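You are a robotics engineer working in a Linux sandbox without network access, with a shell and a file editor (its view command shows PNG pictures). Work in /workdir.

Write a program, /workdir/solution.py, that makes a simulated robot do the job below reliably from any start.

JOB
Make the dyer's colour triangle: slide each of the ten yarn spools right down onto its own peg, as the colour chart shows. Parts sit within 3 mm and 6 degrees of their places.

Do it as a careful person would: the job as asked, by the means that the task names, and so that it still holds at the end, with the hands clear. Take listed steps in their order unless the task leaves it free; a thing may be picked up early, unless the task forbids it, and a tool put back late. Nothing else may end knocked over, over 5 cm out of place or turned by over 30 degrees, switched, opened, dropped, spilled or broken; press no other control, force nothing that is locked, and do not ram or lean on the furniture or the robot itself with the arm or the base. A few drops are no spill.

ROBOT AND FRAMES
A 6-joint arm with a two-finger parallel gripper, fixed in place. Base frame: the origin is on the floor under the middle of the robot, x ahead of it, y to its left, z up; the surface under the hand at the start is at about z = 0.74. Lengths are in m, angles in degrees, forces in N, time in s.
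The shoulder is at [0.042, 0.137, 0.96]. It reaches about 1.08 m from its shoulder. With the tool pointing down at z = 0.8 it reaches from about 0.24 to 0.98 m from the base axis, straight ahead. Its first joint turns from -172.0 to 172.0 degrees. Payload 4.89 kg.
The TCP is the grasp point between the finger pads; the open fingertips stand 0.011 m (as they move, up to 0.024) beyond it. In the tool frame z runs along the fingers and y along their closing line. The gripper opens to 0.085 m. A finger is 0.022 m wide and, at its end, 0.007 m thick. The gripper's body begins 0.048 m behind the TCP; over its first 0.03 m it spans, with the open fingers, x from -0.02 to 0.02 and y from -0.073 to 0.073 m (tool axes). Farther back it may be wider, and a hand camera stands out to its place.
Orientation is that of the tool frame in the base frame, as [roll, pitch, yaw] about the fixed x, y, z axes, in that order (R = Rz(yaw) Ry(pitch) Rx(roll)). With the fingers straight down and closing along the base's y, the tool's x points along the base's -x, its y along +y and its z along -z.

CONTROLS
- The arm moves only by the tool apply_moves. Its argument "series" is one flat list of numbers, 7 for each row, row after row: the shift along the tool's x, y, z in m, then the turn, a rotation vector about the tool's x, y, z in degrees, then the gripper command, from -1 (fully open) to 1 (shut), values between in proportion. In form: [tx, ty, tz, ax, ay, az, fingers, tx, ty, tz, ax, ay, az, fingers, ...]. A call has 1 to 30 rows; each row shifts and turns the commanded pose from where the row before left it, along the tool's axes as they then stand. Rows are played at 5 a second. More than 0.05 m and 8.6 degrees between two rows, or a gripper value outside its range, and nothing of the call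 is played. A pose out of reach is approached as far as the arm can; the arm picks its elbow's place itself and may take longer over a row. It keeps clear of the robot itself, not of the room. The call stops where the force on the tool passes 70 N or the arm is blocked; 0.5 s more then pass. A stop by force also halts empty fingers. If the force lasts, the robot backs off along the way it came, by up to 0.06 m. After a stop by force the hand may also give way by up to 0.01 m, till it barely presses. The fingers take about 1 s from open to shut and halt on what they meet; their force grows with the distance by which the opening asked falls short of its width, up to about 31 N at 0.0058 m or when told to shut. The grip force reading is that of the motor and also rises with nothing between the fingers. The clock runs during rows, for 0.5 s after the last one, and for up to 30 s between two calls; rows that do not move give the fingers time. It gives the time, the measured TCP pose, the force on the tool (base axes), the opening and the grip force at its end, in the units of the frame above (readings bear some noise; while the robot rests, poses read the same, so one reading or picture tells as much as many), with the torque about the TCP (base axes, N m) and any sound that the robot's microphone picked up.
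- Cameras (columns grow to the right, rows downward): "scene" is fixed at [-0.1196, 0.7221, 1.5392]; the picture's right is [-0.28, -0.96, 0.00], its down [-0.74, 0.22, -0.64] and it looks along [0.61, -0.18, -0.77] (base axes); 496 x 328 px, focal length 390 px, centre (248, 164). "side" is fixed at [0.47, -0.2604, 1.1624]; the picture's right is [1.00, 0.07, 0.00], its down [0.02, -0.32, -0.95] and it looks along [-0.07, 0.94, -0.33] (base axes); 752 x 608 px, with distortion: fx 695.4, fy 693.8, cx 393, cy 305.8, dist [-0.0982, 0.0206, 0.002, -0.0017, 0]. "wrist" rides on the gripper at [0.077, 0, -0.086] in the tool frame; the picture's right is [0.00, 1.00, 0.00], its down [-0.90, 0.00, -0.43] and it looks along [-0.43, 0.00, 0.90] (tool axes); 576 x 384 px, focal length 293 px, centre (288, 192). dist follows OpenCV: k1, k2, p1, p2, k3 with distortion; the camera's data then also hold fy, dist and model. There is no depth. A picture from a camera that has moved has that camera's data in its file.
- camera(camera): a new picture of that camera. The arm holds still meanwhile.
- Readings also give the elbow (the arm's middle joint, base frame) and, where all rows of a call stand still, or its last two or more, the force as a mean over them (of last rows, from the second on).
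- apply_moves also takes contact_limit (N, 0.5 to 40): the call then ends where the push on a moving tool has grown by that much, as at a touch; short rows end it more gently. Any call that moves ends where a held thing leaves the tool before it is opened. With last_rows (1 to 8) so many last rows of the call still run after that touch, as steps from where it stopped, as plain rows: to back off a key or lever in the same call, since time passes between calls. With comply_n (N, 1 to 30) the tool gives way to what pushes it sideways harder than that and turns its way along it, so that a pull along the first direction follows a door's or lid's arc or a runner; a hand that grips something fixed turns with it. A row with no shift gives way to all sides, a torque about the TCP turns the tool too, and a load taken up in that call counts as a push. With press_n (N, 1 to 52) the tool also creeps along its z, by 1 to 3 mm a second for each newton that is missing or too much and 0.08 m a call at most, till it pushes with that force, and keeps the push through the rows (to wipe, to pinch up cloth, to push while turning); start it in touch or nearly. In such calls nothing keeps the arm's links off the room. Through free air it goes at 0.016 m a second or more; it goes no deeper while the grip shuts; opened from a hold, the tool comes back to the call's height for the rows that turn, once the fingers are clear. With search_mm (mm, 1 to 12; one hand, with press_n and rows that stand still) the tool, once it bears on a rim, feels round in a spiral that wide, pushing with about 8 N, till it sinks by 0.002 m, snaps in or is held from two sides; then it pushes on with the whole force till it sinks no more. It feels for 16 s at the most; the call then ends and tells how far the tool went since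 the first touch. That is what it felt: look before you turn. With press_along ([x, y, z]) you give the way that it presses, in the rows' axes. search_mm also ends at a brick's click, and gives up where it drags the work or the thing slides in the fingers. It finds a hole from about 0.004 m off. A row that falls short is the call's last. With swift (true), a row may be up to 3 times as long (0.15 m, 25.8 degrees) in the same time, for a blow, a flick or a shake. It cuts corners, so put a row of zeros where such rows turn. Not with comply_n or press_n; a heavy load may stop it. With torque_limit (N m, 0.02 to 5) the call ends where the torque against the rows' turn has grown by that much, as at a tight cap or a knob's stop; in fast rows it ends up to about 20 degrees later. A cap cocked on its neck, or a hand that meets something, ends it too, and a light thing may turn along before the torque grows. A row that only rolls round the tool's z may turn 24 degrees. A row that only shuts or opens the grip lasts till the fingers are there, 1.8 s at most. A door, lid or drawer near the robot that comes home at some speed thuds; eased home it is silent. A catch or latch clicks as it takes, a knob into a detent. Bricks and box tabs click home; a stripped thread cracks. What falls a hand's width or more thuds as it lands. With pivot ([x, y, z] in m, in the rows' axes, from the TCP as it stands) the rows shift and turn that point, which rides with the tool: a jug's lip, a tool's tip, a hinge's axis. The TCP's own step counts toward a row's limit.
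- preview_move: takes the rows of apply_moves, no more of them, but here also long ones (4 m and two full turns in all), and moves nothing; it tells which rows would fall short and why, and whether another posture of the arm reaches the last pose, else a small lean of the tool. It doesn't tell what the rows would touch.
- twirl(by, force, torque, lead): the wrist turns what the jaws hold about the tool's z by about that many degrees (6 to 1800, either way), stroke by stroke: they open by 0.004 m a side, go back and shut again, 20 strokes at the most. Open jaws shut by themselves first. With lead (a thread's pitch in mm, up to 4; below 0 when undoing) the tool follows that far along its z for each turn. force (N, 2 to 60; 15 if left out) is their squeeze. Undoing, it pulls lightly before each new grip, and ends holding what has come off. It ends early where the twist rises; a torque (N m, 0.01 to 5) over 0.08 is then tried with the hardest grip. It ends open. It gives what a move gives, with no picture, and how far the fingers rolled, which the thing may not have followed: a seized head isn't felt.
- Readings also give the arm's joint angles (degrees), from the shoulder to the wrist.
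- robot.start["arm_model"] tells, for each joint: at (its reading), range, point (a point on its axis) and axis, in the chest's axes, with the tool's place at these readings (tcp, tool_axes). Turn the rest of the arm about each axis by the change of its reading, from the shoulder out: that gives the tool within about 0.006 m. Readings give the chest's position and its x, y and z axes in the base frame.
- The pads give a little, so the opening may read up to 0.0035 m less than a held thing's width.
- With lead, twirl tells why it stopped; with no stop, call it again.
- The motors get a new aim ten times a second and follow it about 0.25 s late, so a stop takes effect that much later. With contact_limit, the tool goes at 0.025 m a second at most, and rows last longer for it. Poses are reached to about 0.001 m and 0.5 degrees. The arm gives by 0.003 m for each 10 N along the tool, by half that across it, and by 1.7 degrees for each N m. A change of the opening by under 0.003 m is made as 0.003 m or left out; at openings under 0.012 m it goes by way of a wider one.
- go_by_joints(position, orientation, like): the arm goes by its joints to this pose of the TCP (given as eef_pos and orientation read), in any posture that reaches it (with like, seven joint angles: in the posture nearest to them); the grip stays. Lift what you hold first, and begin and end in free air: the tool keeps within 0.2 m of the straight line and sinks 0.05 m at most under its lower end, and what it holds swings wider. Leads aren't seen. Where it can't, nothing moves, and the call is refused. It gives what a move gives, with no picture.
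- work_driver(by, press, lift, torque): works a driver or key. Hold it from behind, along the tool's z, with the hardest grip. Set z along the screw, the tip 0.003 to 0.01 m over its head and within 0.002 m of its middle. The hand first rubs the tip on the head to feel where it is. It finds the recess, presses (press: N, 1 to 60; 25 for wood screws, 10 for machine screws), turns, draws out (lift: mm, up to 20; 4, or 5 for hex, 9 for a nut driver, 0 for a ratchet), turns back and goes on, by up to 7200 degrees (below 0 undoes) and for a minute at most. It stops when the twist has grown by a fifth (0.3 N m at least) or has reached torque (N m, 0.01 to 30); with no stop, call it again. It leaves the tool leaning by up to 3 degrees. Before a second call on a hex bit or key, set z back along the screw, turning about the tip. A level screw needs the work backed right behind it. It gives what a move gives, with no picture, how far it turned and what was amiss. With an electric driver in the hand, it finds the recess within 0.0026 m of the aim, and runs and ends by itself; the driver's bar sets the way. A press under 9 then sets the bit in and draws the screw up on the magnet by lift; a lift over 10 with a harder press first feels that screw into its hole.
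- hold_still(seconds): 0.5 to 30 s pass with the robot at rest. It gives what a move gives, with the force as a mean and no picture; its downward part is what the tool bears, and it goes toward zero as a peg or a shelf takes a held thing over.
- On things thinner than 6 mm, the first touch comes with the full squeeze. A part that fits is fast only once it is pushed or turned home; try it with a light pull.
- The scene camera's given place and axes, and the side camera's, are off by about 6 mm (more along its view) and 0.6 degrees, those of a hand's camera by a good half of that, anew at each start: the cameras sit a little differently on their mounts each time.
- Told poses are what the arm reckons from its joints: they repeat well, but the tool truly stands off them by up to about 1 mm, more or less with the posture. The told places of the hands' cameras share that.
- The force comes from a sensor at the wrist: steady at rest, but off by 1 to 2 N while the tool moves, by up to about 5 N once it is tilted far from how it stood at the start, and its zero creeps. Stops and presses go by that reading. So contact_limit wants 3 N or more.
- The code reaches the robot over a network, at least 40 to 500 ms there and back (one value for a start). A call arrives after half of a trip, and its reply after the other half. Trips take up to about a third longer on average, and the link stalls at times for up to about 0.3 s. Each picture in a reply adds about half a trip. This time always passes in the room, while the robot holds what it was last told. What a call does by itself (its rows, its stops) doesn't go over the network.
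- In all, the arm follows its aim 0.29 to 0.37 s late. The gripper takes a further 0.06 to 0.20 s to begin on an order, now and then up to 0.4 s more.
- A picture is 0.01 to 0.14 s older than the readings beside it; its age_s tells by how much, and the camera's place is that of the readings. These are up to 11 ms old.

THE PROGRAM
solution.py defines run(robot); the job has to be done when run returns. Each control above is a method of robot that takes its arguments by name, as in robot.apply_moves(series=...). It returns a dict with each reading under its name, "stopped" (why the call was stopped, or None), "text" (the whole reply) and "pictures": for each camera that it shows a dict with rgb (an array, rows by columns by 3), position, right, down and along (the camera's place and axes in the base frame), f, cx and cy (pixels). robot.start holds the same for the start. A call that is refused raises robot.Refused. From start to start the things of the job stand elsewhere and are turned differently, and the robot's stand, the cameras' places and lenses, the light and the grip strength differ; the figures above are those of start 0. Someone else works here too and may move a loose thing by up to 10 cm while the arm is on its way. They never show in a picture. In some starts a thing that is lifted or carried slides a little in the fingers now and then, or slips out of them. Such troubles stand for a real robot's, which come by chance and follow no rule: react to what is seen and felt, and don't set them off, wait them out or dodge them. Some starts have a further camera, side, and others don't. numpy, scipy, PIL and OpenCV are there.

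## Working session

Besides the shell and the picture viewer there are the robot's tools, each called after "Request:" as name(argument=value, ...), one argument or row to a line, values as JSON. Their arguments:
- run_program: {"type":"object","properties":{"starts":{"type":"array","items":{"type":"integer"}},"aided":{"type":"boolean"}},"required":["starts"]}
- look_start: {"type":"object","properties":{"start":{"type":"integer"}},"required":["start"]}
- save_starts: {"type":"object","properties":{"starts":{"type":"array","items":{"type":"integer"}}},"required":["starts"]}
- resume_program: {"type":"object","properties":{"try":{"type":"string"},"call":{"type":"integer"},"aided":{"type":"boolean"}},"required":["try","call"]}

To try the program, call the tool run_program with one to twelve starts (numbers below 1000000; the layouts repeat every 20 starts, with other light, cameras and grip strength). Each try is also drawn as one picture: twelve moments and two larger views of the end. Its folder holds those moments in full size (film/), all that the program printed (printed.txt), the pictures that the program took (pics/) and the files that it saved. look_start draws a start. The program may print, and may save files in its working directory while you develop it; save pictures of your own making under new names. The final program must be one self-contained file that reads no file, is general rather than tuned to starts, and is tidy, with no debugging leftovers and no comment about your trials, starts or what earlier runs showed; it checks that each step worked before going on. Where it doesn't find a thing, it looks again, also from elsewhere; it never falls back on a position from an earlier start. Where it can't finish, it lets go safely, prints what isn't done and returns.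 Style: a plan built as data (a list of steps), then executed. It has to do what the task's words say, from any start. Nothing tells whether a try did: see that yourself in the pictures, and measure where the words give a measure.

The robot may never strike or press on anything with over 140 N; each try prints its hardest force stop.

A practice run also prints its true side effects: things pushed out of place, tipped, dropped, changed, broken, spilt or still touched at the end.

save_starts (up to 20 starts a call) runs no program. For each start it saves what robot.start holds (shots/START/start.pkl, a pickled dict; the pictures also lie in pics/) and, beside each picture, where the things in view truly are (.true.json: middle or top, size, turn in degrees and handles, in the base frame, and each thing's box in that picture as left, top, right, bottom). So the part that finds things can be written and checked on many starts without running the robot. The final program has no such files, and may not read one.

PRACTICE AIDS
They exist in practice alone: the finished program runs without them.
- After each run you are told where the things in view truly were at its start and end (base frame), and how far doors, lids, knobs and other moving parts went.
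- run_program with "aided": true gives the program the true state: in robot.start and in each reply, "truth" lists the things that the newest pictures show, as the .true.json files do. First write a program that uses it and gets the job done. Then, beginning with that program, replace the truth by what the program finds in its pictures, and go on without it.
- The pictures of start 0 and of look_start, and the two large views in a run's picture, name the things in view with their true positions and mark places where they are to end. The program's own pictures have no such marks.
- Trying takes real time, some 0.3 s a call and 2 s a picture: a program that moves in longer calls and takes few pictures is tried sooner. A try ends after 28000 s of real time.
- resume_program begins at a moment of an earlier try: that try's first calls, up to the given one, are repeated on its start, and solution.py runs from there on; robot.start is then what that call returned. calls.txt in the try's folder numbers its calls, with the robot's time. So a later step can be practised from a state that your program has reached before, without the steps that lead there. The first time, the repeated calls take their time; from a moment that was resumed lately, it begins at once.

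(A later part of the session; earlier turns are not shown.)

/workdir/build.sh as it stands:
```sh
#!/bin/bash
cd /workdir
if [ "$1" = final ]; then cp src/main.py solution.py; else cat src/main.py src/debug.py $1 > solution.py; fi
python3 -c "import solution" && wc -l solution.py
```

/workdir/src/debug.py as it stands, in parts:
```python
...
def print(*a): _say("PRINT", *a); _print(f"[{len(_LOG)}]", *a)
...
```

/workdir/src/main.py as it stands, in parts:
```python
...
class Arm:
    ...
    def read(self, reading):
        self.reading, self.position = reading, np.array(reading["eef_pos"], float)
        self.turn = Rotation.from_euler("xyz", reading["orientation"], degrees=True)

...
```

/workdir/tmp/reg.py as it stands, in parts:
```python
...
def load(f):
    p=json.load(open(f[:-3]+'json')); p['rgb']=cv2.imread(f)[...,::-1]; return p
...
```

Request:
run_program(
  starts=[50001,51002,52004,53005,54006,55007,56008,57009,58013,59017,60000,61019],
)

```text
start 50001: the program ran to its end; ended at 341 s after 204 calls; force stops 0; side effects: none; picture: runs/021_start50001/film.png
truly, at the start (base frame, m): triangle peg board middle [0.43, 0.522, 0.776], turned -45.0 degrees; yellow yarn spool middle [0.587, 0.308, 0.772], turned 10.0 degrees; gold yarn spool middle [0.192, 0.664, 0.772], turned 149.0 degrees; green yarn spool middle [0.678, 0.37, 0.772], turned -65.0 degrees; orange yarn spool middle [0.375, 0.707, 0.772], turned -77.0 degrees; brown yarn spool middle [0.622, 0.45, 0.772], turned 174.0 degrees; teal yarn spool middle [0.283, 0.665, 0.772], turned -151.0 degrees; red yarn spool middle [0.506, 0.301, 0.772], turned -40.0 degrees; pink yarn spool middle [0.291, 0.78, 0.772], turned -105.0 degrees; purple yarn spool middle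 [0.209, 0.598, 0.772], turned 135.0 degrees; blue yarn spool middle [0.548, 0.373, 0.772], turned -47.0 degrees
truly, at the end (base frame, m): triangle peg board middle [0.429, 0.52, 0.776], turned -45.0 degrees; yellow yarn spool middle [0.491, 0.582, 0.79], turned 32.0 degrees; gold yarn spool middle [0.429, 0.565, 0.79], turned 127.0 degrees; green yarn spool middle [0.474, 0.52, 0.79], turned -46.0 degrees; orange yarn spool middle [0.367, 0.548, 0.79], turned -83.0 degrees; brown yarn spool middle [0.412, 0.503, 0.79], turned -170.0 degrees; teal yarn spool middle [0.457, 0.457, 0.79], turned -171.0 degrees; red yarn spool middle [0.305, 0.532, 0.79], turned -11.0 degrees; pink yarn spool middle [0.35, 0.486, 0.79], turned -122.0 degrees; purple yarn spool middle [0.395, 0.441, 0.79], turned 113.0 degrees; blue yarn spool middle [0.441, 0.396, 0.79], turned -39.0 degrees; black work board middle [0.428, 0.52, 0.744], turned -45.0 degrees; standing colour chart middle [0.619, 0.71, 0.873], turned -45.0 degrees
place orange: the arm did not arrive (out of reach)
All ten spools sit on their pegs.

start 51002: the program ran to its end; ended at 222 s after 201 calls; force stops 0; side effects: none; picture: runs/021_start51002/film.png
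truly, at the start (base frame, m): triangle peg board middle [0.623, 0.007, 0.776], turned -90.0 degrees; yellow yarn spool middle [0.588, -0.324, 0.772], turned -41.0 degrees; gold yarn spool middle [0.48, 0.379, 0.763], turned -25.0 degrees; green yarn spool middle [0.675, -0.278, 0.772], turned 26.0 degrees; orange yarn spool middle [0.707, 0.228, 0.772], turned 155.0 degrees; brown yarn spool middle [0.703, -0.202, 0.772], turned -126.0 degrees; teal yarn spool middle [0.619, 0.212, 0.772], turned 164.0 degrees; red yarn spool middle [0.52, -0.203, 0.772], turned -85.0 degrees; pink yarn spool middle [0.699, 0.292, 0.772], turned -163.0 degrees; purple yarn spool middle [0.519, 0.217, 0.772], turned 90.0 degrees; blue yarn spool middle [0.62, -0.198, 0.772], turned -11.0 degrees; blue tie-dyed t-shirt middle [0.622, -0.554, 0.772], its own corners (two of the hem, then the upper outer ends) [[0.701, -0.549, 0.741], [0.629, -0.559, 0.741], [0.572, -0.456, 0.741], [0.677, -0.631, 0.741]], the middle of its top edge [0.538, -0.532, 0.745], 20% lying open; black work board middle [0.62, 0.007, 0.744], turned -90.0 degrees
truly, at the end (base frame, m): triangle peg board middle [0.625, 0.007, 0.776], turned -90.0 degrees; yellow yarn spool middle [0.712, 0.007, 0.79], turned -11.0 degrees; gold yarn spool middle [0.657, 0.039, 0.79], turned -60.0 degrees; green yarn spool middle [0.657, -0.025, 0.79], turned 46.0 degrees; orange yarn spool middle [0.601, 0.07, 0.79], turned 129.0 degrees; brown yarn spool middle [0.601, 0.007, 0.79], turned -109.0 degrees; teal yarn spool middle [0.601, -0.057, 0.79], turned 140.0 degrees; red yarn spool middle [0.546, 0.103, 0.79], turned -53.0 degrees; pink yarn spool middle [0.546, 0.038, 0.79], turned 179.0 degrees; purple yarn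 spool middle [0.546, -0.025, 0.79], turned 65.0 degrees; blue yarn spool middle [0.546, -0.089, 0.79], turned -9.0 degrees; black work board middle [0.62, 0.007, 0.744], turned -90.0 degrees; standing colour chart middle [0.896, 0.01, 0.873], turned -90.0 degrees
All ten spools sit on their pegs.

start 52004: the program ran to its end; ended at 265 s after 200 calls; force stops 0; side effects: none; picture: runs/021_start52004/film.png
truly, at the start (base frame, m): triangle peg board middle [0.489, 0.443, 0.776], turned -124.0 degrees; yellow yarn spool middle [0.665, 0.205, 0.772], turned -3.0 degrees; gold yarn spool middle [0.231, 0.598, 0.772], turned 85.0 degrees; green yarn spool middle [0.704, 0.269, 0.772], turned -116.0 degrees; orange yarn spool middle [0.415, 0.692, 0.772], turned 78.0 degrees; brown yarn spool middle [0.757, 0.387, 0.772], turned 20.0 degrees; teal yarn spool middle [0.354, 0.594, 0.772], turned -151.0 degrees; red yarn spool middle [0.576, 0.23, 0.772], turned -40.0 degrees; pink yarn spool middle [0.354, 0.726, 0.772], turned -15.0 degrees; purple yarn spool middle [0.279, 0.527, 0.772], turned 135.0 degrees; blue yarn spool middle [0.626, 0.284, 0.772], turned 147.0 degrees
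truly, at the end (base frame, m): triangle peg board middle [0.488, 0.443, 0.776], turned -124.0 degrees; yellow yarn spool middle [0.559, 0.394, 0.79], turned 18.0 degrees; gold yarn spool middle [0.532, 0.452, 0.79], turned 57.0 degrees; green yarn spool middle [0.496, 0.399, 0.79], turned -99.0 degrees; orange yarn spool middle [0.504, 0.51, 0.79], turned 64.0 degrees; brown yarn spool middle [0.468, 0.457, 0.79], turned 38.0 degrees; teal yarn spool middle [0.432, 0.404, 0.79], turned -168.0 degrees; red yarn spool middle [0.476, 0.567, 0.79], turned -12.0 degrees; pink yarn spool middle [0.44, 0.515, 0.79], turned -30.0 degrees; purple yarn spool middle [0.404, 0.462, 0.79], turned 121.0 degrees; blue yarn spool middle [0.368, 0.409, 0.79], turned 171.0 degrees; black work board middle [0.499, 0.449, 0.744], turned -45.0 degrees; standing colour chart middle [0.687, 0.648, 0.873], turned -44.0 degrees
place yellow: the yellow spool was not between the fingers
All ten spools sit on their pegs.

start 53005: the program ran to its end; ended at 251 s after 188 calls; force stops 0; side effects: none; picture: runs/021_start53005/film.png
truly, at the start (base frame, m): triangle peg board middle [0.624, 0.215, 0.776], turned -90.0 degrees; yellow yarn spool middle [0.589, -0.109, 0.772], turned 69.0 degrees; gold yarn spool middle [0.565, 0.505, 0.772], turned 127.0 degrees; green yarn spool middle [0.661, -0.067, 0.772], turned 105.0 degrees; orange yarn spool middle [0.715, 0.385, 0.772], turned -122.0 degrees; brown yarn spool middle [0.717, 0.009, 0.772], turned 94.0 degrees; teal yarn spool middle [0.62, 0.42, 0.772], turned 164.0 degrees; red yarn spool middle [0.539, 0.023, 0.772], turned -68.0 degrees; pink yarn spool middle [0.705, 0.481, 0.772], turned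 -79.0 degrees; purple yarn spool middle [0.531, 0.414, 0.772], turned -91.0 degrees; blue yarn spool middle [0.62, 0.01, 0.772], turned -11.0 degrees; black work board middle [0.62, 0.215, 0.744], turned -90.0 degrees; standing colour chart middle [0.89, 0.215, 0.873], turned -90.0 degrees
truly, at the end (base frame, m): triangle peg board middle [0.624, 0.215, 0.776], turned -90.0 degrees; yellow yarn spool middle [0.71, 0.215, 0.79], turned 96.0 degrees; gold yarn spool middle [0.654, 0.247, 0.79], turned 106.0 degrees; green yarn spool middle [0.655, 0.183, 0.79], turned 126.0 degrees; orange yarn spool middle [0.599, 0.279, 0.79], turned -125.0 degrees; brown yarn spool middle [0.599, 0.215, 0.79], turned 114.0 degrees; teal yarn spool middle [0.599, 0.151, 0.79], turned 144.0 degrees; red yarn spool middle [0.543, 0.311, 0.79], turned -41.0 degrees; pink yarn spool middle [0.543, 0.247, 0.79], turned -89.0 degrees; purple yarn spool middle [0.543, 0.183, 0.79], turned -110.0 degrees; blue yarn spool middle [0.543, 0.119, 0.79], turned 1.0 degrees; black work board middle [0.62, 0.215, 0.744], turned -90.0 degrees; standing colour chart middle [0.89, 0.215, 0.873], turned -90.0 degrees
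All ten spools sit on their pegs.

start 54006: the program ran to its end; ended at 243 s after 188 calls; force stops 0; side effects: none; picture: runs/021_start54006/film.png
truly, at the start (base frame, m): triangle peg board middle [0.501, 0.522, 0.776], turned -45.0 degrees; yellow yarn spool middle [0.665, 0.276, 0.772], turned -3.0 degrees; gold yarn spool middle [0.221, 0.713, 0.772], turned -125.0 degrees; green yarn spool middle [0.723, 0.369, 0.772], turned -174.0 degrees; orange yarn spool middle [0.428, 0.704, 0.772], turned 48.0 degrees; brown yarn spool middle [0.686, 0.467, 0.772], turned 108.0 degrees; teal yarn spool middle [0.354, 0.665, 0.772], turned -151.0 degrees; red yarn spool middle [0.576, 0.301, 0.772], turned -40.0 degrees; pink yarn spool middle [0.383, 0.774, 0.772], turned -130.0 degrees; purple yarn spool middle [0.295, 0.588, 0.772], turned -124.0 degrees; blue yarn spool middle [0.643, 0.339, 0.772], turned -69.0 degrees; black work board middle [0.499, 0.52, 0.744], turned -45.0 degrees
truly, at the end (base frame, m): triangle peg board middle [0.501, 0.522, 0.776], turned -45.0 degrees; yellow yarn spool middle [0.563, 0.583, 0.79], turned 20.0 degrees; gold yarn spool middle [0.501, 0.566, 0.79], turned -149.0 degrees; green yarn spool middle [0.546, 0.521, 0.79], turned -158.0 degrees; orange yarn spool middle [0.439, 0.55, 0.79], turned 41.0 degrees; brown yarn spool middle [0.484, 0.505, 0.79], turned 120.0 degrees; teal yarn spool middle [0.53, 0.46, 0.79], turned -172.0 degrees; red yarn spool middle [0.376, 0.534, 0.79], turned -13.0 degrees; pink yarn spool middle [0.423, 0.488, 0.79], turned -144.0 degrees; purple yarn spool middle [0.467, 0.443, 0.79], turned -144.0 degrees; blue yarn spool middle [0.513, 0.397, 0.79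], turned -59.0 degrees; black work board middle [0.499, 0.52, 0.744], turned -45.0 degrees; standing colour chart middle [0.689, 0.71, 0.873], turned -45.0 degrees
All ten spools sit on their pegs.

start 55007: the program ran to its end; ended at 278 s after 189 calls; force stops 0; side effects: none; picture: runs/021_start55007/film.png
truly, at the start (base frame, m): triangle peg board middle [0.536, 0.416, 0.776], turned -45.0 degrees; yellow yarn spool middle [0.7, 0.17, 0.772], turned -3.0 degrees; gold yarn spool middle [0.255, 0.598, 0.772], turned 146.0 degrees; green yarn spool middle [0.749, 0.234, 0.772], turned -152.0 degrees; orange yarn spool middle [0.481, 0.601, 0.772], turned -77.0 degrees; brown yarn spool middle [0.747, 0.356, 0.772], turned 126.0 degrees; teal yarn spool middle [0.356, 0.552, 0.772], turned -111.0 degrees; red yarn spool middle [0.612, 0.194, 0.772], turned -40.0 degrees; pink yarn spool middle [0.445, 0.67, 0.772], turned 131.0 degrees; purple yarn spool middle [0.315, 0.491, 0.772], turned 135.0 degrees; blue yarn spool middle [0.679, 0.269, 0.772], turned 34.0 degrees; black work board middle [0.534, 0.414, 0.744], turned -45.0 degrees
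truly, at the end (base frame, m): triangle peg board middle [0.536, 0.416, 0.776], turned -45.0 degrees; yellow yarn spool middle [0.597, 0.477, 0.79], turned 22.0 degrees; gold yarn spool middle [0.535, 0.461, 0.79], turned 114.0 degrees; green yarn spool middle [0.581, 0.416, 0.79], turned -135.0 degrees; orange yarn spool middle [0.473, 0.444, 0.79], turned -85.0 degrees; brown yarn spool middle [0.518, 0.399, 0.79], turned 139.0 degrees; teal yarn spool middle [0.564, 0.354, 0.79], turned -136.0 degrees; red yarn spool middle [0.411, 0.428, 0.79], turned -11.0 degrees; pink yarn spool middle [0.457, 0.383, 0.79], turned 113.0 degrees; purple yarn spool middle [0.502, 0.337, 0.79], turned 110.0 degrees; blue yarn spool middle [0.547, 0.292, 0.79], turned 40.0 degrees; black work board middle [0.534, 0.414, 0.744], turned -45.0 degrees; standing colour chart middle [0.738, 0.599, 0.873], turned -46.0 degrees
All ten spools sit on their pegs.

start 56008: the program ran to its end; ended at 216 s after 191 calls; force stops 0; side effects: none; picture: runs/021_start56008/film.png
truly, at the start (base frame, m): triangle peg board middle [0.466, 0.487, 0.776], turned -45.0 degrees; yellow yarn spool middle [0.623, 0.265, 0.772], turned -39.0 degrees; gold yarn spool middle [0.211, 0.659, 0.772], turned 7.0 degrees; green yarn spool middle [0.704, 0.322, 0.772], turned 71.0 degrees; orange yarn spool middle [0.407, 0.699, 0.772], turned -24.0 degrees; brown yarn spool middle [0.651, 0.431, 0.772], turned 108.0 degrees; teal yarn spool middle [0.294, 0.619, 0.772], turned 60.0 degrees; red yarn spool middle [0.541, 0.265, 0.772], turned -40.0 degrees; pink yarn spool middle [0.33, 0.767, 0.772], turned 127.0 degrees; purple yarn spool middle [0.248, 0.579, 0.772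], turned -130.0 degrees; blue yarn spool middle [0.608, 0.339, 0.772], turned 34.0 degrees; black work board middle [0.463, 0.484, 0.744], turned -45.0 degrees
truly, at the end (base frame, m): triangle peg board middle [0.466, 0.488, 0.776], turned -45.0 degrees; yellow yarn spool middle [0.528, 0.549, 0.79], turned -16.0 degrees; gold yarn spool middle [0.466, 0.533, 0.79], turned -16.0 degrees; green yarn spool middle [0.511, 0.487, 0.79], turned 90.0 degrees; orange yarn spool middle [0.404, 0.516, 0.79], turned -31.0 degrees; brown yarn spool middle [0.45, 0.471, 0.79], turned 120.0 degrees; teal yarn spool middle [0.495, 0.426, 0.79], turned 37.0 degrees; red yarn spool middle [0.342, 0.5, 0.79], turned -11.0 degrees; pink yarn spool middle [0.387, 0.454, 0.79], turned 110.0 degrees; purple yarn spool middle [0.433, 0.409, 0.79], turned -154.0 degrees; blue yarn spool middle [0.478, 0.364, 0.79], turned 42.0 degrees; black work board middle [0.463, 0.484, 0.744], turned -45.0 degrees; standing colour chart middle [0.654, 0.675, 0.873], turned -45.0 degrees
All ten spools sit on their pegs.

start 57009: the program ran to its end; ended at 267 s after 192 calls; force stops 0; side effects: none; picture: runs/021_start57009/film.png
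truly, at the start (base frame, m): triangle peg board middle [0.466, 0.487, 0.776], turned -45.0 degrees; yellow yarn spool middle [0.629, 0.24, 0.772], turned -3.0 degrees; gold yarn spool middle [0.219, 0.651, 0.772], turned 172.0 degrees; green yarn spool middle [0.704, 0.322, 0.772], turned 71.0 degrees; orange yarn spool middle [0.386, 0.701, 0.772], turned -137.0 degrees; brown yarn spool middle [0.68, 0.376, 0.772], turned -148.0 degrees; teal yarn spool middle [0.318, 0.629, 0.772], turned -151.0 degrees; red yarn spool middle [0.568, 0.269, 0.772], turned -111.0 degrees; pink yarn spool middle [0.336, 0.732, 0.772], turned -161.0 degrees; purple yarn spool middle [0.244, 0.562, 0.772], turned 135.0 degrees; blue yarn spool middle [0.608, 0.339, 0.772], turned 34.0 degrees; black work board middle [0.463, 0.484, 0.744], turned -45.0 degrees
truly, at the end (base frame, m): triangle peg board middle [0.465, 0.485, 0.776], turned -45.0 degrees; yellow yarn spool middle [0.526, 0.546, 0.79], turned 14.0 degrees; gold yarn spool middle [0.464, 0.529, 0.79], turned 150.0 degrees; green yarn spool middle [0.51, 0.484, 0.79], turned 135.0 degrees; orange yarn spool middle [0.403, 0.513, 0.79], turned -176.0 degrees; brown yarn spool middle [0.448, 0.467, 0.79], turned -134.0 degrees; teal yarn spool middle [0.493, 0.422, 0.79], turned -174.0 degrees; red yarn spool middle [0.341, 0.496, 0.79], turned -88.0 degrees; pink yarn spool middle [0.386, 0.451, 0.79], turned -176.0 degrees; purple yarn spool middle [0.431, 0.406, 0.79], turned 112.0 degrees; blue yarn spool middle [0.476, 0.36, 0.79], turned 42.0 degrees; black work board middle [0.463, 0.484, 0.744], turned -45.0 degrees; standing colour chart middle [0.654, 0.675, 0.873], turned -45.0 degrees
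All ten spools sit on their pegs.

start 58013: the program ran to its end; ended at 333 s after 210 calls; force stops 0; side effects: none; picture: runs/021_start58013/film.png
truly, at the start (base frame, m): triangle peg board middle [0.624, 0.215, 0.776], turned -90.0 degrees; yellow yarn spool middle [0.586, -0.119, 0.772], turned -144.0 degrees; gold yarn spool middle [0.565, 0.594, 0.756], turned 178.0 degrees; green yarn spool middle [0.675, -0.07, 0.772], turned 26.0 degrees; orange yarn spool middle [0.715, 0.385, 0.772], turned -122.0 degrees; brown yarn spool middle [0.715, -0.011, 0.772], turned -155.0 degrees; teal yarn spool middle [0.614, 0.44, 0.772], turned -165.0 degrees; red yarn spool middle [0.54, 0.021, 0.772], turned 71.0 degrees; pink yarn spool middle [0.702, 0.506, 0.772], turned 180.0 degrees; purple yarn spool middle [0.52, 0.425, 0.772], turned 90.0 degrees; blue yarn spool middle [0.62, 0.01, 0.772], turned -11.0 degrees; black work board middle [0.62, 0.215, 0.744], turned -90.0 degrees
truly, at the end (base frame, m): triangle peg board middle [0.624, 0.215, 0.776], turned -90.0 degrees; yellow yarn spool middle [0.711, 0.215, 0.79], turned -116.0 degrees; gold yarn spool middle [0.655, 0.247, 0.79], turned 123.0 degrees; green yarn spool middle [0.655, 0.183, 0.79], turned 48.0 degrees; orange yarn spool middle [0.6, 0.279, 0.79], turned -125.0 degrees; brown yarn spool middle [0.6, 0.215, 0.79], turned -134.0 degrees; teal yarn spool middle [0.6, 0.151, 0.79], turned 174.0 degrees; red yarn spool middle [0.544, 0.31, 0.79], turned 98.0 degrees; pink yarn spool middle [0.545, 0.246, 0.79], turned 169.0 degrees; purple yarn spool middle [0.545, 0.183, 0.79], turned 69.0 degrees; blue yarn spool middle [0.545, 0.119, 0.79], turned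 0.0 degrees; black work board middle [0.62, 0.215, 0.744], turned -90.0 degrees; standing colour chart middle [0.89, 0.215, 0.873], turned -90.0 degrees
All ten spools sit on their pegs.

start 59017: the program ran to its end; ended at 232 s after 206 calls; force stops 0; side effects: none; picture: runs/021_start59017/film.png
truly, at the start (base frame, m): triangle peg board middle [0.572, 0.381, 0.776], turned -45.0 degrees; yellow yarn spool middle [0.735, 0.134, 0.772], turned -3.0 degrees; gold yarn spool middle [0.3, 0.529, 0.772], turned 120.0 degrees; green yarn spool middle [0.78, 0.206, 0.772], turned -123.0 degrees; orange yarn spool middle [0.505, 0.594, 0.772], turned 141.0 degrees; brown yarn spool middle [0.782, 0.331, 0.772], turned -124.0 degrees; teal yarn spool middle [0.408, 0.491, 0.772], turned -73.0 degrees; red yarn spool middle [0.647, 0.159, 0.772], turned -40.0 degrees; pink yarn spool middle [0.372, 0.602, 0.772], turned 156.0 degrees; purple yarn spool middle [0.35, 0.456, 0.772], turned 135.0 degrees; blue yarn spool middle [0.711, 0.218, 0.772], turned 84.0 degrees
truly, at the end (base frame, m): triangle peg board middle [0.574, 0.382, 0.776], turned -45.0 degrees; yellow yarn spool middle [0.636, 0.443, 0.79], turned 22.0 degrees; gold yarn spool middle [0.574, 0.426, 0.79], turned 96.0 degrees; green yarn spool middle [0.619, 0.381, 0.79], turned -111.0 degrees; orange yarn spool middle [0.512, 0.41, 0.79], turned 130.0 degrees; brown yarn spool middle [0.557, 0.365, 0.79], turned -111.0 degrees; teal yarn spool middle [0.602, 0.32, 0.79], turned -94.0 degrees; red yarn spool middle [0.45, 0.393, 0.79], turned -13.0 degrees; pink yarn spool middle [0.495, 0.348, 0.79], turned 134.0 degrees; purple yarn spool middle [0.541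, 0.303, 0.79], turned 112.0 degrees; blue yarn spool middle [0.586, 0.258, 0.79], turned 91.0 degrees; black work board middle [0.569, 0.378, 0.744], turned -45.0 degrees; standing colour chart middle [0.76, 0.569, 0.873], turned -45.0 degrees
All ten spools sit on their pegs.

start 60000: the program ran to its end; ended at 282 s after 215 calls; force stops 0; side effects: none; picture: runs/021_start60000/film.png
truly, at the start (base frame, m): triangle peg board middle [0.501, 0.593, 0.776], turned -45.0 degrees; yellow yarn spool middle [0.665, 0.346, 0.772], turned -3.0 degrees; gold yarn spool middle [0.231, 0.764, 0.772], turned 96.0 degrees; green yarn spool middle [0.703, 0.475, 0.772], turned 65.0 degrees; orange yarn spool middle [0.388, 0.859, 0.772], turned -85.0 degrees; brown yarn spool middle [0.686, 0.537, 0.772], turned 108.0 degrees; teal yarn spool middle [0.352, 0.713, 0.772], turned 133.0 degrees; red yarn spool middle [0.577, 0.383, 0.772], turned 123.0 degrees; pink yarn spool middle [0.336, 0.831, 0.772], turned -114.0 degrees; purple yarn spool middle [0.279, 0.668, 0.772], turned 135.0 degrees; blue yarn spool middle [0.626, 0.449, 0.772], turned -149.0 degrees; black work board middle [0.499, 0.59, 0.744], turned -45.0 degrees
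truly, at the end (base frame, m): triangle peg board middle [0.501, 0.594, 0.776], turned -45.0 degrees; yellow yarn spool middle [0.563, 0.655, 0.79], turned 18.0 degrees; gold yarn spool middle [0.501, 0.639, 0.79], turned 75.0 degrees; green yarn spool middle [0.546, 0.593, 0.79], turned 63.0 degrees; orange yarn spool middle [0.438, 0.622, 0.79], turned -89.0 degrees; brown yarn spool middle [0.485, 0.577, 0.79], turned 121.0 degrees; teal yarn spool middle [0.529, 0.532, 0.79], turned 114.0 degrees; red yarn spool middle [0.377, 0.606, 0.79], turned 147.0 degrees; pink yarn spool middle [0.423, 0.56, 0.79], turned -129.0 degrees; purple yarn spool middle [0.468, 0.515, 0.79], turned 121.0 degrees; blue yarn spool middle [0.513, 0.47, 0.79], turned -137.0 degrees; black work board middle [0.499, 0.59, 0.744], turned -45.0 degrees; standing colour chart middle [0.689, 0.782, 0.873], turned -45.0 degrees
place blue: the blue spool left the fingers
All ten spools sit on their pegs.

start 61019: the program ran to its end; ended at 241 s after 190 calls; force stops 0; side effects: none; picture: runs/021_start61019/film.png
truly, at the start (base frame, m): triangle peg board middle [0.536, 0.558, 0.776], turned -45.0 degrees; yellow yarn spool middle [0.742, 0.31, 0.772], turned 140.0 degrees; gold yarn spool middle [0.29, 0.721, 0.772], turned 172.0 degrees; green yarn spool middle [0.75, 0.444, 0.772], turned -85.0 degrees; orange yarn spool middle [0.434, 0.817, 0.772], turned -79.0 degrees; brown yarn spool middle [0.721, 0.502, 0.772], turned 108.0 degrees; teal yarn spool middle [0.389, 0.7, 0.772], turned -151.0 degrees; red yarn spool middle [0.612, 0.336, 0.772], turned -40.0 degrees; pink yarn spool middle [0.371, 0.795, 0.772], turned -114.0 degrees; purple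 yarn spool middle [0.316, 0.651, 0.772], turned -19.0 degrees; blue yarn spool middle [0.668, 0.429, 0.772], turned 114.0 degrees; black work board middle [0.534, 0.555, 0.744], turned -45.0 degrees
truly, at the end (base frame, m): triangle peg board middle [0.536, 0.557, 0.776], turned -45.0 degrees; yellow yarn spool middle [0.597, 0.618, 0.79], turned 163.0 degrees; gold yarn spool middle [0.535, 0.602, 0.79], turned 153.0 degrees; green yarn spool middle [0.58, 0.556, 0.79], turned -42.0 degrees; orange yarn spool middle [0.473, 0.585, 0.79], turned -90.0 degrees; brown yarn spool middle [0.519, 0.54, 0.79], turned 119.0 degrees; teal yarn spool middle [0.564, 0.494, 0.79], turned -171.0 degrees; red yarn spool middle [0.412, 0.569, 0.79], turned -15.0 degrees; pink yarn spool middle [0.457, 0.523, 0.79], turned -130.0 degrees; purple yarn spool middle [0.502, 0.479, 0.79], turned -39.0 degrees; blue yarn spool middle [0.547, 0.433, 0.79], turned 120.0 degrees; black work board middle [0.534, 0.555, 0.744], turned -45.0 degrees; standing colour chart middle [0.725, 0.746, 0.873], turned -45.0 degrees
All ten spools sit on their pegs.
```

```bash
cd /workdir && for s in 50001 51002 57009 59017; do echo $s; awk '{c=$4; printf "%s", (c=="camera"?"c":c=="preview_move"?" p":"m")}' runs/021_start$s/calls.txt; echo; done; sed -n 62,95p runs/021_start50001/calls.txt | tr '\n' ';'; cp solution.py tmp/final_v5.py; ./build.sh
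```

```text
50001
 pmc pmc pmc pmc pmc pmc pmcmmcm pmcmcmmmc pmcmmcm pmcmcmmmmc pmcmmcm pmcmcmmmc pmcmmcm pmcmcmmmm pmc pmc pmcmmcm pmcmcmmmc pmcmmcm pmcmcmmmc pmcmmcm pmcmcmmmmc pmcmmcm pmcmcmmmmc pmcmmcm pmcmcmmmmc pmcmmcm pmc pmc pmcmcmmmc pmc pmc pmcm
51002
 pmc pmc pmc pmc pmc pmc pmcmmcm pmcmcmmmmc pmcmmcm pmcmcmmm pmcmcmmmc pmcmmcm pmcmcmmmmc pmcmmcm pmcmcmmmc pmcmmcm pmcmcmmmc pmcmmcm pmcmcmmmmc pmcmmcm pmcmcmmmmc pmcmmcm pmcmcmmmc pmcmmcm pmcmcmmmmc pmcmmcm pmcmcmmmc pmc pmc pmcm
57009
 pmc pmc pmc pmc pmc pmc pmcmmcm pmcmcmmmmc pmcmmcm pmcmcmmmmc pmcmmcm pmcmcmmmc pmcmmcm pmcmcmmmmc pmcmmcm pmcmcmmmc pmcmmcm pmcmcmmmmc pmcmmcm pmcmcmmmc pmcmmcm pmcmcmmmc pmcmmcm pmcmcmmmc pmcmmcm pmcmcmmmc pmc pmc pmcm
59017
 pmc pmc pmc pmc pmc pmc pmcmmcm pmcmcmmmc pmcmmcm pmcmcmmmc pmcmmcm pmcmcmmmc pmcmmcm pmcmcmmmc pmcmmcm pmc pmmmm pmcmmcm pmcmcmmmc pmcmmcm pmcmcmmmc pmcmmcm pmcmcmmmmc pmcmmcm pmcmcmmmmc pmcmmcm pmcmcmmmmc pmcmmcm pmcmcmmmc pmc pmc pmcm
62 106.7 s apply_moves;63 107.3 s camera;64 111.0 s apply_moves;65 112.8 s apply_moves;66 114.4 s apply_moves;67 114.9 s camera;68 115.9 s preview_move;69 119.0 s apply_moves;70 119.5 s camera;71 122.4 s apply_moves;72 125.2 s apply_moves;73 125.7 s camera;74 127.9 s apply_moves;75 128.5 s preview_move;76 131.2 s apply_moves;77 131.7 s camera;78 133.6 s apply_moves;79 134.2 s camera;80 137.3 s apply_moves;81 139.3 s apply_moves;82 141.5 s apply_moves;83 143.2 s apply_moves;84 143.7 s preview_move;85 146.6 s apply_moves;86 147.1 s camera;87 150.1 s preview_move;88 152.8 s apply_moves;89 153.3 s camera;90 154.3 s preview_move;91 156.9 s apply_moves;92 157.4 s camera;93 159.3 s apply_moves;94 162.1 s apply_moves;95 162.6 s camera;1489 solution.py
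```

Request:
run_program(
  starts=[50001,57009,59017],
  aided=true,
)

```text
start 50001: the program ran to its end; ended at 326 s after 199 calls; force stops 0; side effects: none; picture: runs/022_start50001/film.png
truly, at the start (base frame, m): triangle peg board middle [0.43, 0.522, 0.776], turned -45.0 degrees; yellow yarn spool middle [0.587, 0.308, 0.772], turned 10.0 degrees; gold yarn spool middle [0.192, 0.664, 0.772], turned 149.0 degrees; green yarn spool middle [0.678, 0.37, 0.772], turned -65.0 degrees; orange yarn spool middle [0.375, 0.707, 0.772], turned -77.0 degrees; brown yarn spool middle [0.622, 0.45, 0.772], turned 174.0 degrees; teal yarn spool middle [0.283, 0.665, 0.772], turned -151.0 degrees; red yarn spool middle [0.506, 0.301, 0.772], turned -40.0 degrees; pink yarn spool middle [0.291, 0.78, 0.772], turned -105.0 degrees; purple yarn spool middle [0.209, 0.598, 0.772], turned 135.0 degrees; blue yarn spool middle [0.548, 0.373, 0.772], turned -47.0 degrees
truly, at the end (base frame, m): triangle peg board middle [0.43, 0.52, 0.776], turned -45.0 degrees; yellow yarn spool middle [0.491, 0.581, 0.79], turned 32.0 degrees; gold yarn spool middle [0.429, 0.565, 0.79], turned 127.0 degrees; green yarn spool middle [0.474, 0.519, 0.79], turned -46.0 degrees; orange yarn spool middle [0.367, 0.548, 0.79], turned -84.0 degrees; brown yarn spool middle [0.412, 0.503, 0.79], turned -171.0 degrees; teal yarn spool middle [0.457, 0.458, 0.79], turned -172.0 degrees; red yarn spool middle [0.305, 0.532, 0.79], turned -11.0 degrees; pink yarn spool middle [0.351, 0.486, 0.79], turned -121.0 degrees; purple yarn spool middle [0.396, 0.441, 0.79], turned 113.0 degrees; blue yarn spool middle [0.441, 0.396, 0.79], turned -39.0 degrees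; black work board middle [0.428, 0.52, 0.744], turned -45.0 degrees; standing colour chart middle [0.619, 0.71, 0.873], turned -45.0 degrees
[199] All ten spools sit on their pegs.

start 57009: the program ran to its end; ended at 275 s after 201 calls; force stops 0; side effects: none; picture: runs/022_start57009/film.png
truly, at the start (base frame, m): triangle peg board middle [0.466, 0.487, 0.776], turned -45.0 degrees; yellow yarn spool middle [0.629, 0.24, 0.772], turned -3.0 degrees; gold yarn spool middle [0.219, 0.651, 0.772], turned 172.0 degrees; green yarn spool middle [0.704, 0.322, 0.772], turned 71.0 degrees; orange yarn spool middle [0.386, 0.701, 0.772], turned -137.0 degrees; brown yarn spool middle [0.68, 0.376, 0.772], turned -148.0 degrees; teal yarn spool middle [0.318, 0.629, 0.772], turned -151.0 degrees; red yarn spool middle [0.568, 0.269, 0.772], turned -111.0 degrees; pink yarn spool middle [0.336, 0.732, 0.772], turned -161.0 degrees; purple yarn spool middle [0.244, 0.562, 0.772], turned 135.0 degrees; blue yarn spool middle [0.608, 0.339, 0.772], turned 34.0 degrees; black work board middle [0.463, 0.484, 0.744], turned -45.0 degrees
truly, at the end (base frame, m): triangle peg board middle [0.465, 0.485, 0.776], turned -45.0 degrees; yellow yarn spool middle [0.526, 0.545, 0.79], turned 9.0 degrees; gold yarn spool middle [0.464, 0.529, 0.79], turned 150.0 degrees; green yarn spool middle [0.509, 0.483, 0.79], turned 49.0 degrees; orange yarn spool middle [0.403, 0.513, 0.79], turned -177.0 degrees; brown yarn spool middle [0.448, 0.467, 0.79], turned -131.0 degrees; teal yarn spool middle [0.492, 0.422, 0.79], turned -174.0 degrees; red yarn spool middle [0.34, 0.496, 0.79], turned -82.0 degrees; pink yarn spool middle [0.386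, 0.451, 0.79], turned -176.0 degrees; purple yarn spool middle [0.431, 0.405, 0.79], turned 112.0 degrees; blue yarn spool middle [0.476, 0.36, 0.79], turned 42.0 degrees; black work board middle [0.463, 0.484, 0.744], turned -45.0 degrees; standing colour chart middle [0.654, 0.675, 0.873], turned -45.0 degrees
[201] All ten spools sit on their pegs.

start 59017: the program ran to its end; ended at 235 s after 206 calls; force stops 0; side effects: none; picture: runs/022_start59017/film.png
truly, at the start (base frame, m): triangle peg board middle [0.572, 0.381, 0.776], turned -45.0 degrees; yellow yarn spool middle [0.735, 0.134, 0.772], turned -3.0 degrees; gold yarn spool middle [0.3, 0.529, 0.772], turned 120.0 degrees; green yarn spool middle [0.78, 0.206, 0.772], turned -123.0 degrees; orange yarn spool middle [0.505, 0.594, 0.772], turned 141.0 degrees; brown yarn spool middle [0.782, 0.331, 0.772], turned -124.0 degrees; teal yarn spool middle [0.408, 0.491, 0.772], turned -73.0 degrees; red yarn spool middle [0.647, 0.159, 0.772], turned -40.0 degrees; pink yarn spool middle [0.372, 0.602, 0.772], turned 156.0 degrees; purple yarn spool middle [0.35, 0.456, 0.772], turned 135.0 degrees; blue yarn spool middle [0.711, 0.218, 0.772], turned 84.0 degrees
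truly, at the end (base frame, m): triangle peg board middle [0.573, 0.382, 0.776], turned -45.0 degrees; yellow yarn spool middle [0.634, 0.443, 0.79], turned 22.0 degrees; gold yarn spool middle [0.573, 0.427, 0.79], turned 102.0 degrees; green yarn spool middle [0.618, 0.381, 0.79], turned -106.0 degrees; orange yarn spool middle [0.511, 0.41, 0.79], turned 130.0 degrees; brown yarn spool middle [0.556, 0.365, 0.79], turned -113.0 degrees; teal yarn spool middle [0.601, 0.319, 0.79], turned -95.0 degrees; red yarn spool middle [0.449, 0.393, 0.79], turned -13.0 degrees; pink yarn spool middle [0.494, 0.348, 0.79], turned 133.0 degrees; purple yarn spool middle [0.54, 0.303, 0.79], turned 111.0 degrees; blue yarn spool middle [0.584, 0.258, 0.79], turned 122.0 degrees; black work board middle [0.569, 0.378, 0.744], turned -45.0 degrees; standing colour chart middle [0.76, 0.569, 0.873], turned -45.0 degrees
[206] All ten spools sit on their pegs.
```

```bash
cd /workdir && for s in 50001 57009; do echo $s; grep "fit_trim\|slide_down\|measure_held\|fit_board\|FEEL\|STOP" runs/022_start$s/log.txt | sed -n '6,$p' | cut -c1-150; done; grep -c . runs/022_start59017/log.txt; grep -B8 -A1 "set_down" runs/022_start59017/log.txt | cut -c1-170
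```

```text
50001
[15] fit_trim (5, [-1.5, -2.3, -4.7], [-0.01, 0.07, 0.01], [413.4, 505.3, 766.3], (314.92), 0.6)
[18] fit_board ([413.6, 505.0, 766.3], (314.93), 0.86)
[28] measure_held (True, ([-1.6, 0.4, 14.1], -1.5), 'true', ([0.9, -0.4, 11.4], 0))
[28] fit_board ([413.3, 505.7, 766.0], (314.94), 0.92)
[32] slide_down ('yellow', True, 'foot', [0.4, 0.9, -1.0], [0.6, 0.7, 0.9], '')
[45] measure_held (True, ([-1.0, 0.5, 13.6], -1.5), 'true', ([0.7, 0.3, 10.4], 0))
[45] fit_board ([413.1, 505.2, 765.9], (314.88), 1.0)
[48] slide_down ('gold', True, 'foot', [0.8, 1.1, -0.9], [0.4, 0.2, 1.6], '')
[61] measure_held (True, ([-1.1, 0.4, 13.0], -1.5), 'true', ([1.6, 0.1, 10.5], 0))
[61] fit_board ([413.3, 505.6, 766.0], (314.9), 0.96)
[64] slide_down ('green', True, 'foot', [0.4, 0.3, -0.8], [0.6, 0.7, 1.1], '')
[77] measure_held (True, ([-1.1, 0.4, 13.1], -1.3), 'true', ([1.2, 0.7, 10.6], 0))
[77] fit_board ([413.2, 505.2, 766.1], (314.92), 0.94)
[81] slide_down ('orange', True, 'foot', [0.3, 0.8, -1.1], [0.0, 1.3, 1.0], '')
[94] measure_held (True, ([-1.5, 0.3, 13.9], -1.5), 'true', ([0.8, 0.3, 10.9], 0))
[94] fit_board ([412.9, 505.1, 765.9], (315.03), 0.91)
[97] slide_down ('brown', True, 'foot', [0.3, 0.8, -0.9], [-0.2, -0.1, 0.8], '')
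[110] measure_held (True, ([-0.6, 0.4, 13.0], -1.4), 'true', ([1.2, 0.1, 10.3], 0))
[110] fit_board ([413.2, 505.0, 766.0], (314.98), 0.93)
[113] slide_down ('teal', True, 'foot', [0.4, 0.7, -0.8], [-0.1, 0.2, 1.6], '')
[126] measure_held (True, ([-1.9, 0.5, 13.6], -1.0), 'true', ([0.8, 0.7, 10.5], 0))
[126] fit_board ([413.1, 505.1, 766.1], (314.94), 0.9)
[130] slide_down ('red', True, 'foot', [-0.0, 0.2, -1.2], [-0.1, 0.9, 1.4], '')
[143] measure_held (True, ([-1.5, 0.6, 13.2], -1.3), 'true', ([0.4, 0.1, 11.0], 0))
[143] fit_board ([413.1, 504.7, 766.1], (315.09), 0.9)
[146] slide_down ('pink', True, 'foot', [0.6, 0.8, -0.7], [0.2, 0.1, 1.1], '')
[159] measure_held (True, ([-1.0, 0.6, 13.5], -1.2), 'true', ([1.1, 0.3, 11.5], 0))
[159] fit_board ([412.9, 504.8, 765.9], (315.19), 0.9)
[163] slide_down ('purple', True, 'foot', [0.2, 0.4, -0.5], [-0.3, 0.4, 1.5], '')
[176] measure_held (True, ([-1.9, 0.5, 12.6], -1.1), 'true', ([0.5, 0.3, 10.2], 0))
[176] fit_board ([412.7, 504.3, 765.9], (315.12), 0.64)
[179] fit_board ([413.3, 504.0, 765.9], (314.99), 0.77)
[182] measure_held (True, ([-2.0, 0.5, 12.7], -1.2), 'true', ([0.6, 0.6, 9.9], 1))
[182] fit_board ([413.0, 504.0, 765.9], (314.95), 0.68)
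[186] slide_down ('blue', True, 'foot', [0.2, 0.4, -0.8], [0.2, 0.8, 1.4], '')
[192] fit_board ([412.9, 503.4, 765.9], (314.83), 1.0)
[195] fit_board ([413.0, 503.6, 766.0], (314.83), 1.0)
[198] fit_board ([412.5, 503.3, 766.0], (314.8), 1.0)
57009
[15] fit_trim (5, [-2.9, -0.2, -1.4], [0.29, 0.1, 0.11], [449.0, 468.9, 766.7], (314.98), 0.5)
[18] fit_board ([448.8, 469.0, 766.7], (314.96), 0.89)
[28] measure_held (True, ([-2.0, -0.3, 14.6], -0.2), 'true', ([-0.5, 0.3, 12.6], 1))
[28] fit_board ([449.1, 469.4, 766.5], (314.96), 0.92)
[32] slide_down ('yellow', False, 'foot', [0.2, -0.3, 33.8], [0.4, 0.1, 0.1], 'BAD')
[36] measure_held (True, ([-1.0, -0.3, 14.4], -0.2), 'true', ([-0.2, 0.6, 12.3], 1))
[36] fit_board ([448.6, 468.5, 766.3], (314.88), 0.93)
[40] slide_down ('yellow', True, 'foot', [0.5, 0.5, -1.0], [0.5, 0.9, 1.1], '')
[53] measure_held (True, ([-1.7, -0.3, 12.6], -0.6), 'true', ([-0.3, 0.5, 11.5], 0))
[53] fit_board ([448.6, 468.2, 766.3], (314.81), 0.98)
[57] slide_down ('gold', True, 'foot', [0.6, 0.3, -0.4], [0.6, 1.3, 1.2], '')
[70] measure_held (True, ([-1.7, -0.3, 13.0], -0.6), 'true', ([-1.0, 0.3, 11.2], 0))
[70] fit_board ([448.4, 468.1, 766.3], (314.81), 0.91)
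[73] slide_down ('green', True, 'foot', [0.7, 0.5, -0.6], [0.1, 0.4, 2.0], '')
[86] measure_held (True, ([-1.9, -0.3, 12.6], -0.8), 'true', ([-1.3, 0.4, 11.6], 0))
[86] fit_board ([448.3, 468.0, 766.5], (314.8), 0.93)
[90] slide_down ('orange', True, 'foot', [0.6, 0.6, -0.9], [0.5, 0.7, 1.4], '')
[103] measure_held (True, ([-1.9, -0.2, 12.9], -0.6), 'true', ([-1.2, 0.3, 12.0], 0))
[103] fit_board ([448.2, 467.7, 766.5], (314.85), 0.93)
[106] slide_down ('teal', True, 'foot', [0.5, 0.4, -0.5], [0.6, 0.8, 1.7], '')
[119] measure_held (True, ([-1.0, -0.3, 13.0], -0.7), 'true', ([-0.4, 0.3, 11.6], 0))
[119] fit_board ([448.3, 467.3, 766.1], (314.82), 0.91)
[122] slide_down ('brown', True, 'foot', [0.5, 0.9, -0.2], [1.1, 1.4, 1.4], '')
[135] measure_held (True, ([-0.8, -0.3, 12.6], -0.6), 'true', ([-0.4, 0.7, 10.9], 0))
[135] fit_board ([448.5, 467.2, 766.3], (314.76), 0.87)
[138] slide_down ('red', True, 'foot', [0.3, 0.9, -0.7], [-0.1, 0.6, 1.2], '')
[151] measure_held (True, ([-0.6, -0.1, 12.7], -0.6), 'true', ([0.0, 0.5, 11.4], 0))
[151] fit_board ([448.3, 467.4, 766.4], (314.83), 0.84)
[155] slide_down ('blue', True, 'foot', [0.6, 0.2, -0.6], [0.2, 0.4, 1.3], '')
[168] measure_held (True, ([-1.2, -0.2, 12.6], -0.8), 'true', ([-1.0, 0.4, 10.8], 0))
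[168] fit_board ([448.2, 466.9, 766.4], (314.8), 0.89)
[172] slide_down ('pink', True, 'foot', [0.3, 1.0, -0.3], [0.6, 0.5, 1.1], '')
[185] measure_held (True, ([-1.3, -0.3, 12.6], -0.4), 'true', ([-0.7, 0.3, 12.0], 0))
[185] fit_board ([447.8, 466.8, 766.3], (314.83), 0.88)
[188] slide_down ('purple', True, 'foot', [0.5, 0.5, -0.1], [0.1, 0.5, 2.3], '')
[194] fit_board ([448.1, 466.6, 766.3], (314.76), 1.0)
[197] fit_board ([448.1, 466.8, 766.3], (314.78), 1.0)
[200] fit_board ([448.0, 466.0, 766.3], (314.78), 1.0)
150
[119] stands True
[119] approach ('blue', ([709.8, 219.9, 770.7], [0.0, 0.0, 1.0]), ([0.0, 0.0, 12.0], 0, 0, 52.2, 41.9), 'true', ([0.711, 0.219, 0.772], 0, 84.0))
[122] overlap 0.94
[123] take ('blue', ([0.5, -0.0, 12.3], -0.2), 0.0329, 141.4)
[126] fit_gripped (([1.9, 1.2, 10.8], 0.1), False, True)
[126] fit_outlines (1, ([594.6, 263.8, 848.0], [0.02, 0.01, 1.0]), 0.89)
[126] fit_gripped (([1.9, 1.2, 10.9], 0.0), False, True)
[126] measure_held (False, ([0.5, -0.0, 12.3], -0.2), 'true', ([-0.1, -0.5, 10.8], 0))
[131] set_down ([675.1, 230.3, 845.9], 0)
[134] fit_gripped (([0.3, 1.4, 92.2], 1.0), True, False)
```

```bash
cd /workdir && cat > tmp/bias.py <<'EOF'
import sys,glob,re,pickle,numpy as np
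np.set_printoptions(precision=2,suppress=True,linewidth=200)
A=[]
for d in sorted(glob.glob('runs/01[01367]_*')+glob.glob('runs/02[2-9]_*')):
    try: L,S=pickle.load(open(d+'/log.pkl','rb')); txt=open(d+'/log.txt').read().splitlines()
    except Exception: continue
    F=[];O=[];bad=0;B=[];two=0
    for l in txt:
        m=re.match(r'\[(\d+)\] slide_down (.*)',l)
        if m:
            t=eval(m.group(2)); i=int(m.group(1))
            if not t[1]: bad+=1; continue
            j=i-1
            while L[j][0]!='camera': j-=1
            two+= i-1-j>1
            F.append(np.array(t[4][:2])-L[j-1][2]['force'][:2]); O.append(t[3][:2])
        m=re.match(r'\[(\d+)\] fit_board (.*)',l)
        if m and F or m and 'fit_trim' in ''.join(txt[:txt.index(l)]):
            t=eval(m.group(2))
            if t[2]>.7: B.append(t[0][:2])
    if len(F)<8: continue
    F,O,B=np.array(F),np.array(O),np.array(B); dr=B[-3]-B[0]
    print(d[5:].ljust(15),'F',F.mean(0),'sd',F.std(0),'off',O.mean(0),'sd',O.std(0),'drift',dr,'bad',bad,'two',two)
    A.append(np.r_[F.mean(0),O.mean(0),dr])
A=np.array(A); A=A[np.abs(A[:,4:]).max(1)<5]
print('corr F/drift',np.corrcoef(A[:,:2].ravel(),A[:,4:].ravel())[0,1],'off/drift',np.corrcoef(A[:,2:4].ravel(),A[:,4:].ravel())[0,1], 'rms drift',np.sqrt((A[:,4:]**2).sum(1).mean()))
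EOF
python3 tmp/bias.py | cut -c1-140
```

```text
Traceback (most recent call last):
  File "/workdir/tmp/bias.py", line 11, in <module>
    t=eval(m.group(2)); i=int(m.group(1))
  File "<string>", line 1
    logerr TypeError("<lambda>() got an unexpected keyword argument 'feel'")
           ^^^^^^^^^
SyntaxError: invalid syntax
```

```bash
cd /workdir && sed -i "s/^        if m:\$/        if m and 'logerr' not in l:/" tmp/bias.py && python3 tmp/bias.py | cut -c1-140
```

```text
013_start0      F [-0.02  0.51] sd [0.37 0.43] off [0.03 0.5 ] sd [0.18 0.5 ] drift [ 0.8 -0.5] bad 1 two 1
013_start16     F [-0.07  0.14] sd [0.25 0.26] off [-0.03 -0.02] sd [0.22 0.27] drift [ 0.1 -0.1] bad 0 two 0
013_start17     F [0.05 0.06] sd [0.29 0.3 ] off [0.15 0.09] sd [0.34 0.14] drift [-0.2 -0.1] bad 0 two 0
013_start18     F [0.14 0.05] sd [0.65 0.75] off [0.19 0.15] sd [0.19 0.29] drift [-0.5 -0.2] bad 0 two 0
013_start3      F [-0.08  0.15] sd [0.38 0.3 ] off [0.02 0.  ] sd [0.33 0.12] drift [ 0.  -0.1] bad 0 two 0
013_start77     F [-0.08  0.07] sd [0.34 0.31] off [0.03 0.  ] sd [0.28 0.25] drift [ 0.1 -0.5] bad 1 two 0
016_start7      F [-0.08 -0.05] sd [0.33 0.3 ] off [0.15 0.17] sd [0.32 0.22] drift [-0.1 -0.1] bad 0 two 0
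017_start19     F [-0.04  0.07] sd [0.27 0.31] off [-0.17 -0.1 ] sd [0.22 0.15] drift [0.3 0.6] bad 0 two 1
022_start50001  F [0.33 0.39] sd [0.28 0.46] off [0.36 0.64] sd [0.21 0.28] drift [-0.7 -1.6] bad 0 two 5
022_start57009  F [0.01 0.41] sd [0.4 0.4] off [0.51 0.58] sd [0.12 0.26] drift [-0.7 -2.4] bad 1 two 5
022_start59017  F [-0.12  0.04] sd [0.33 0.29] off [-0.26 -0.28] sd [0.22 0.18] drift [1.3 0.9] bad 0 two 3
corr F/drift -0.6998415836223728 off/drift -0.864846839884581 rms drift 1.1196590390098142
```

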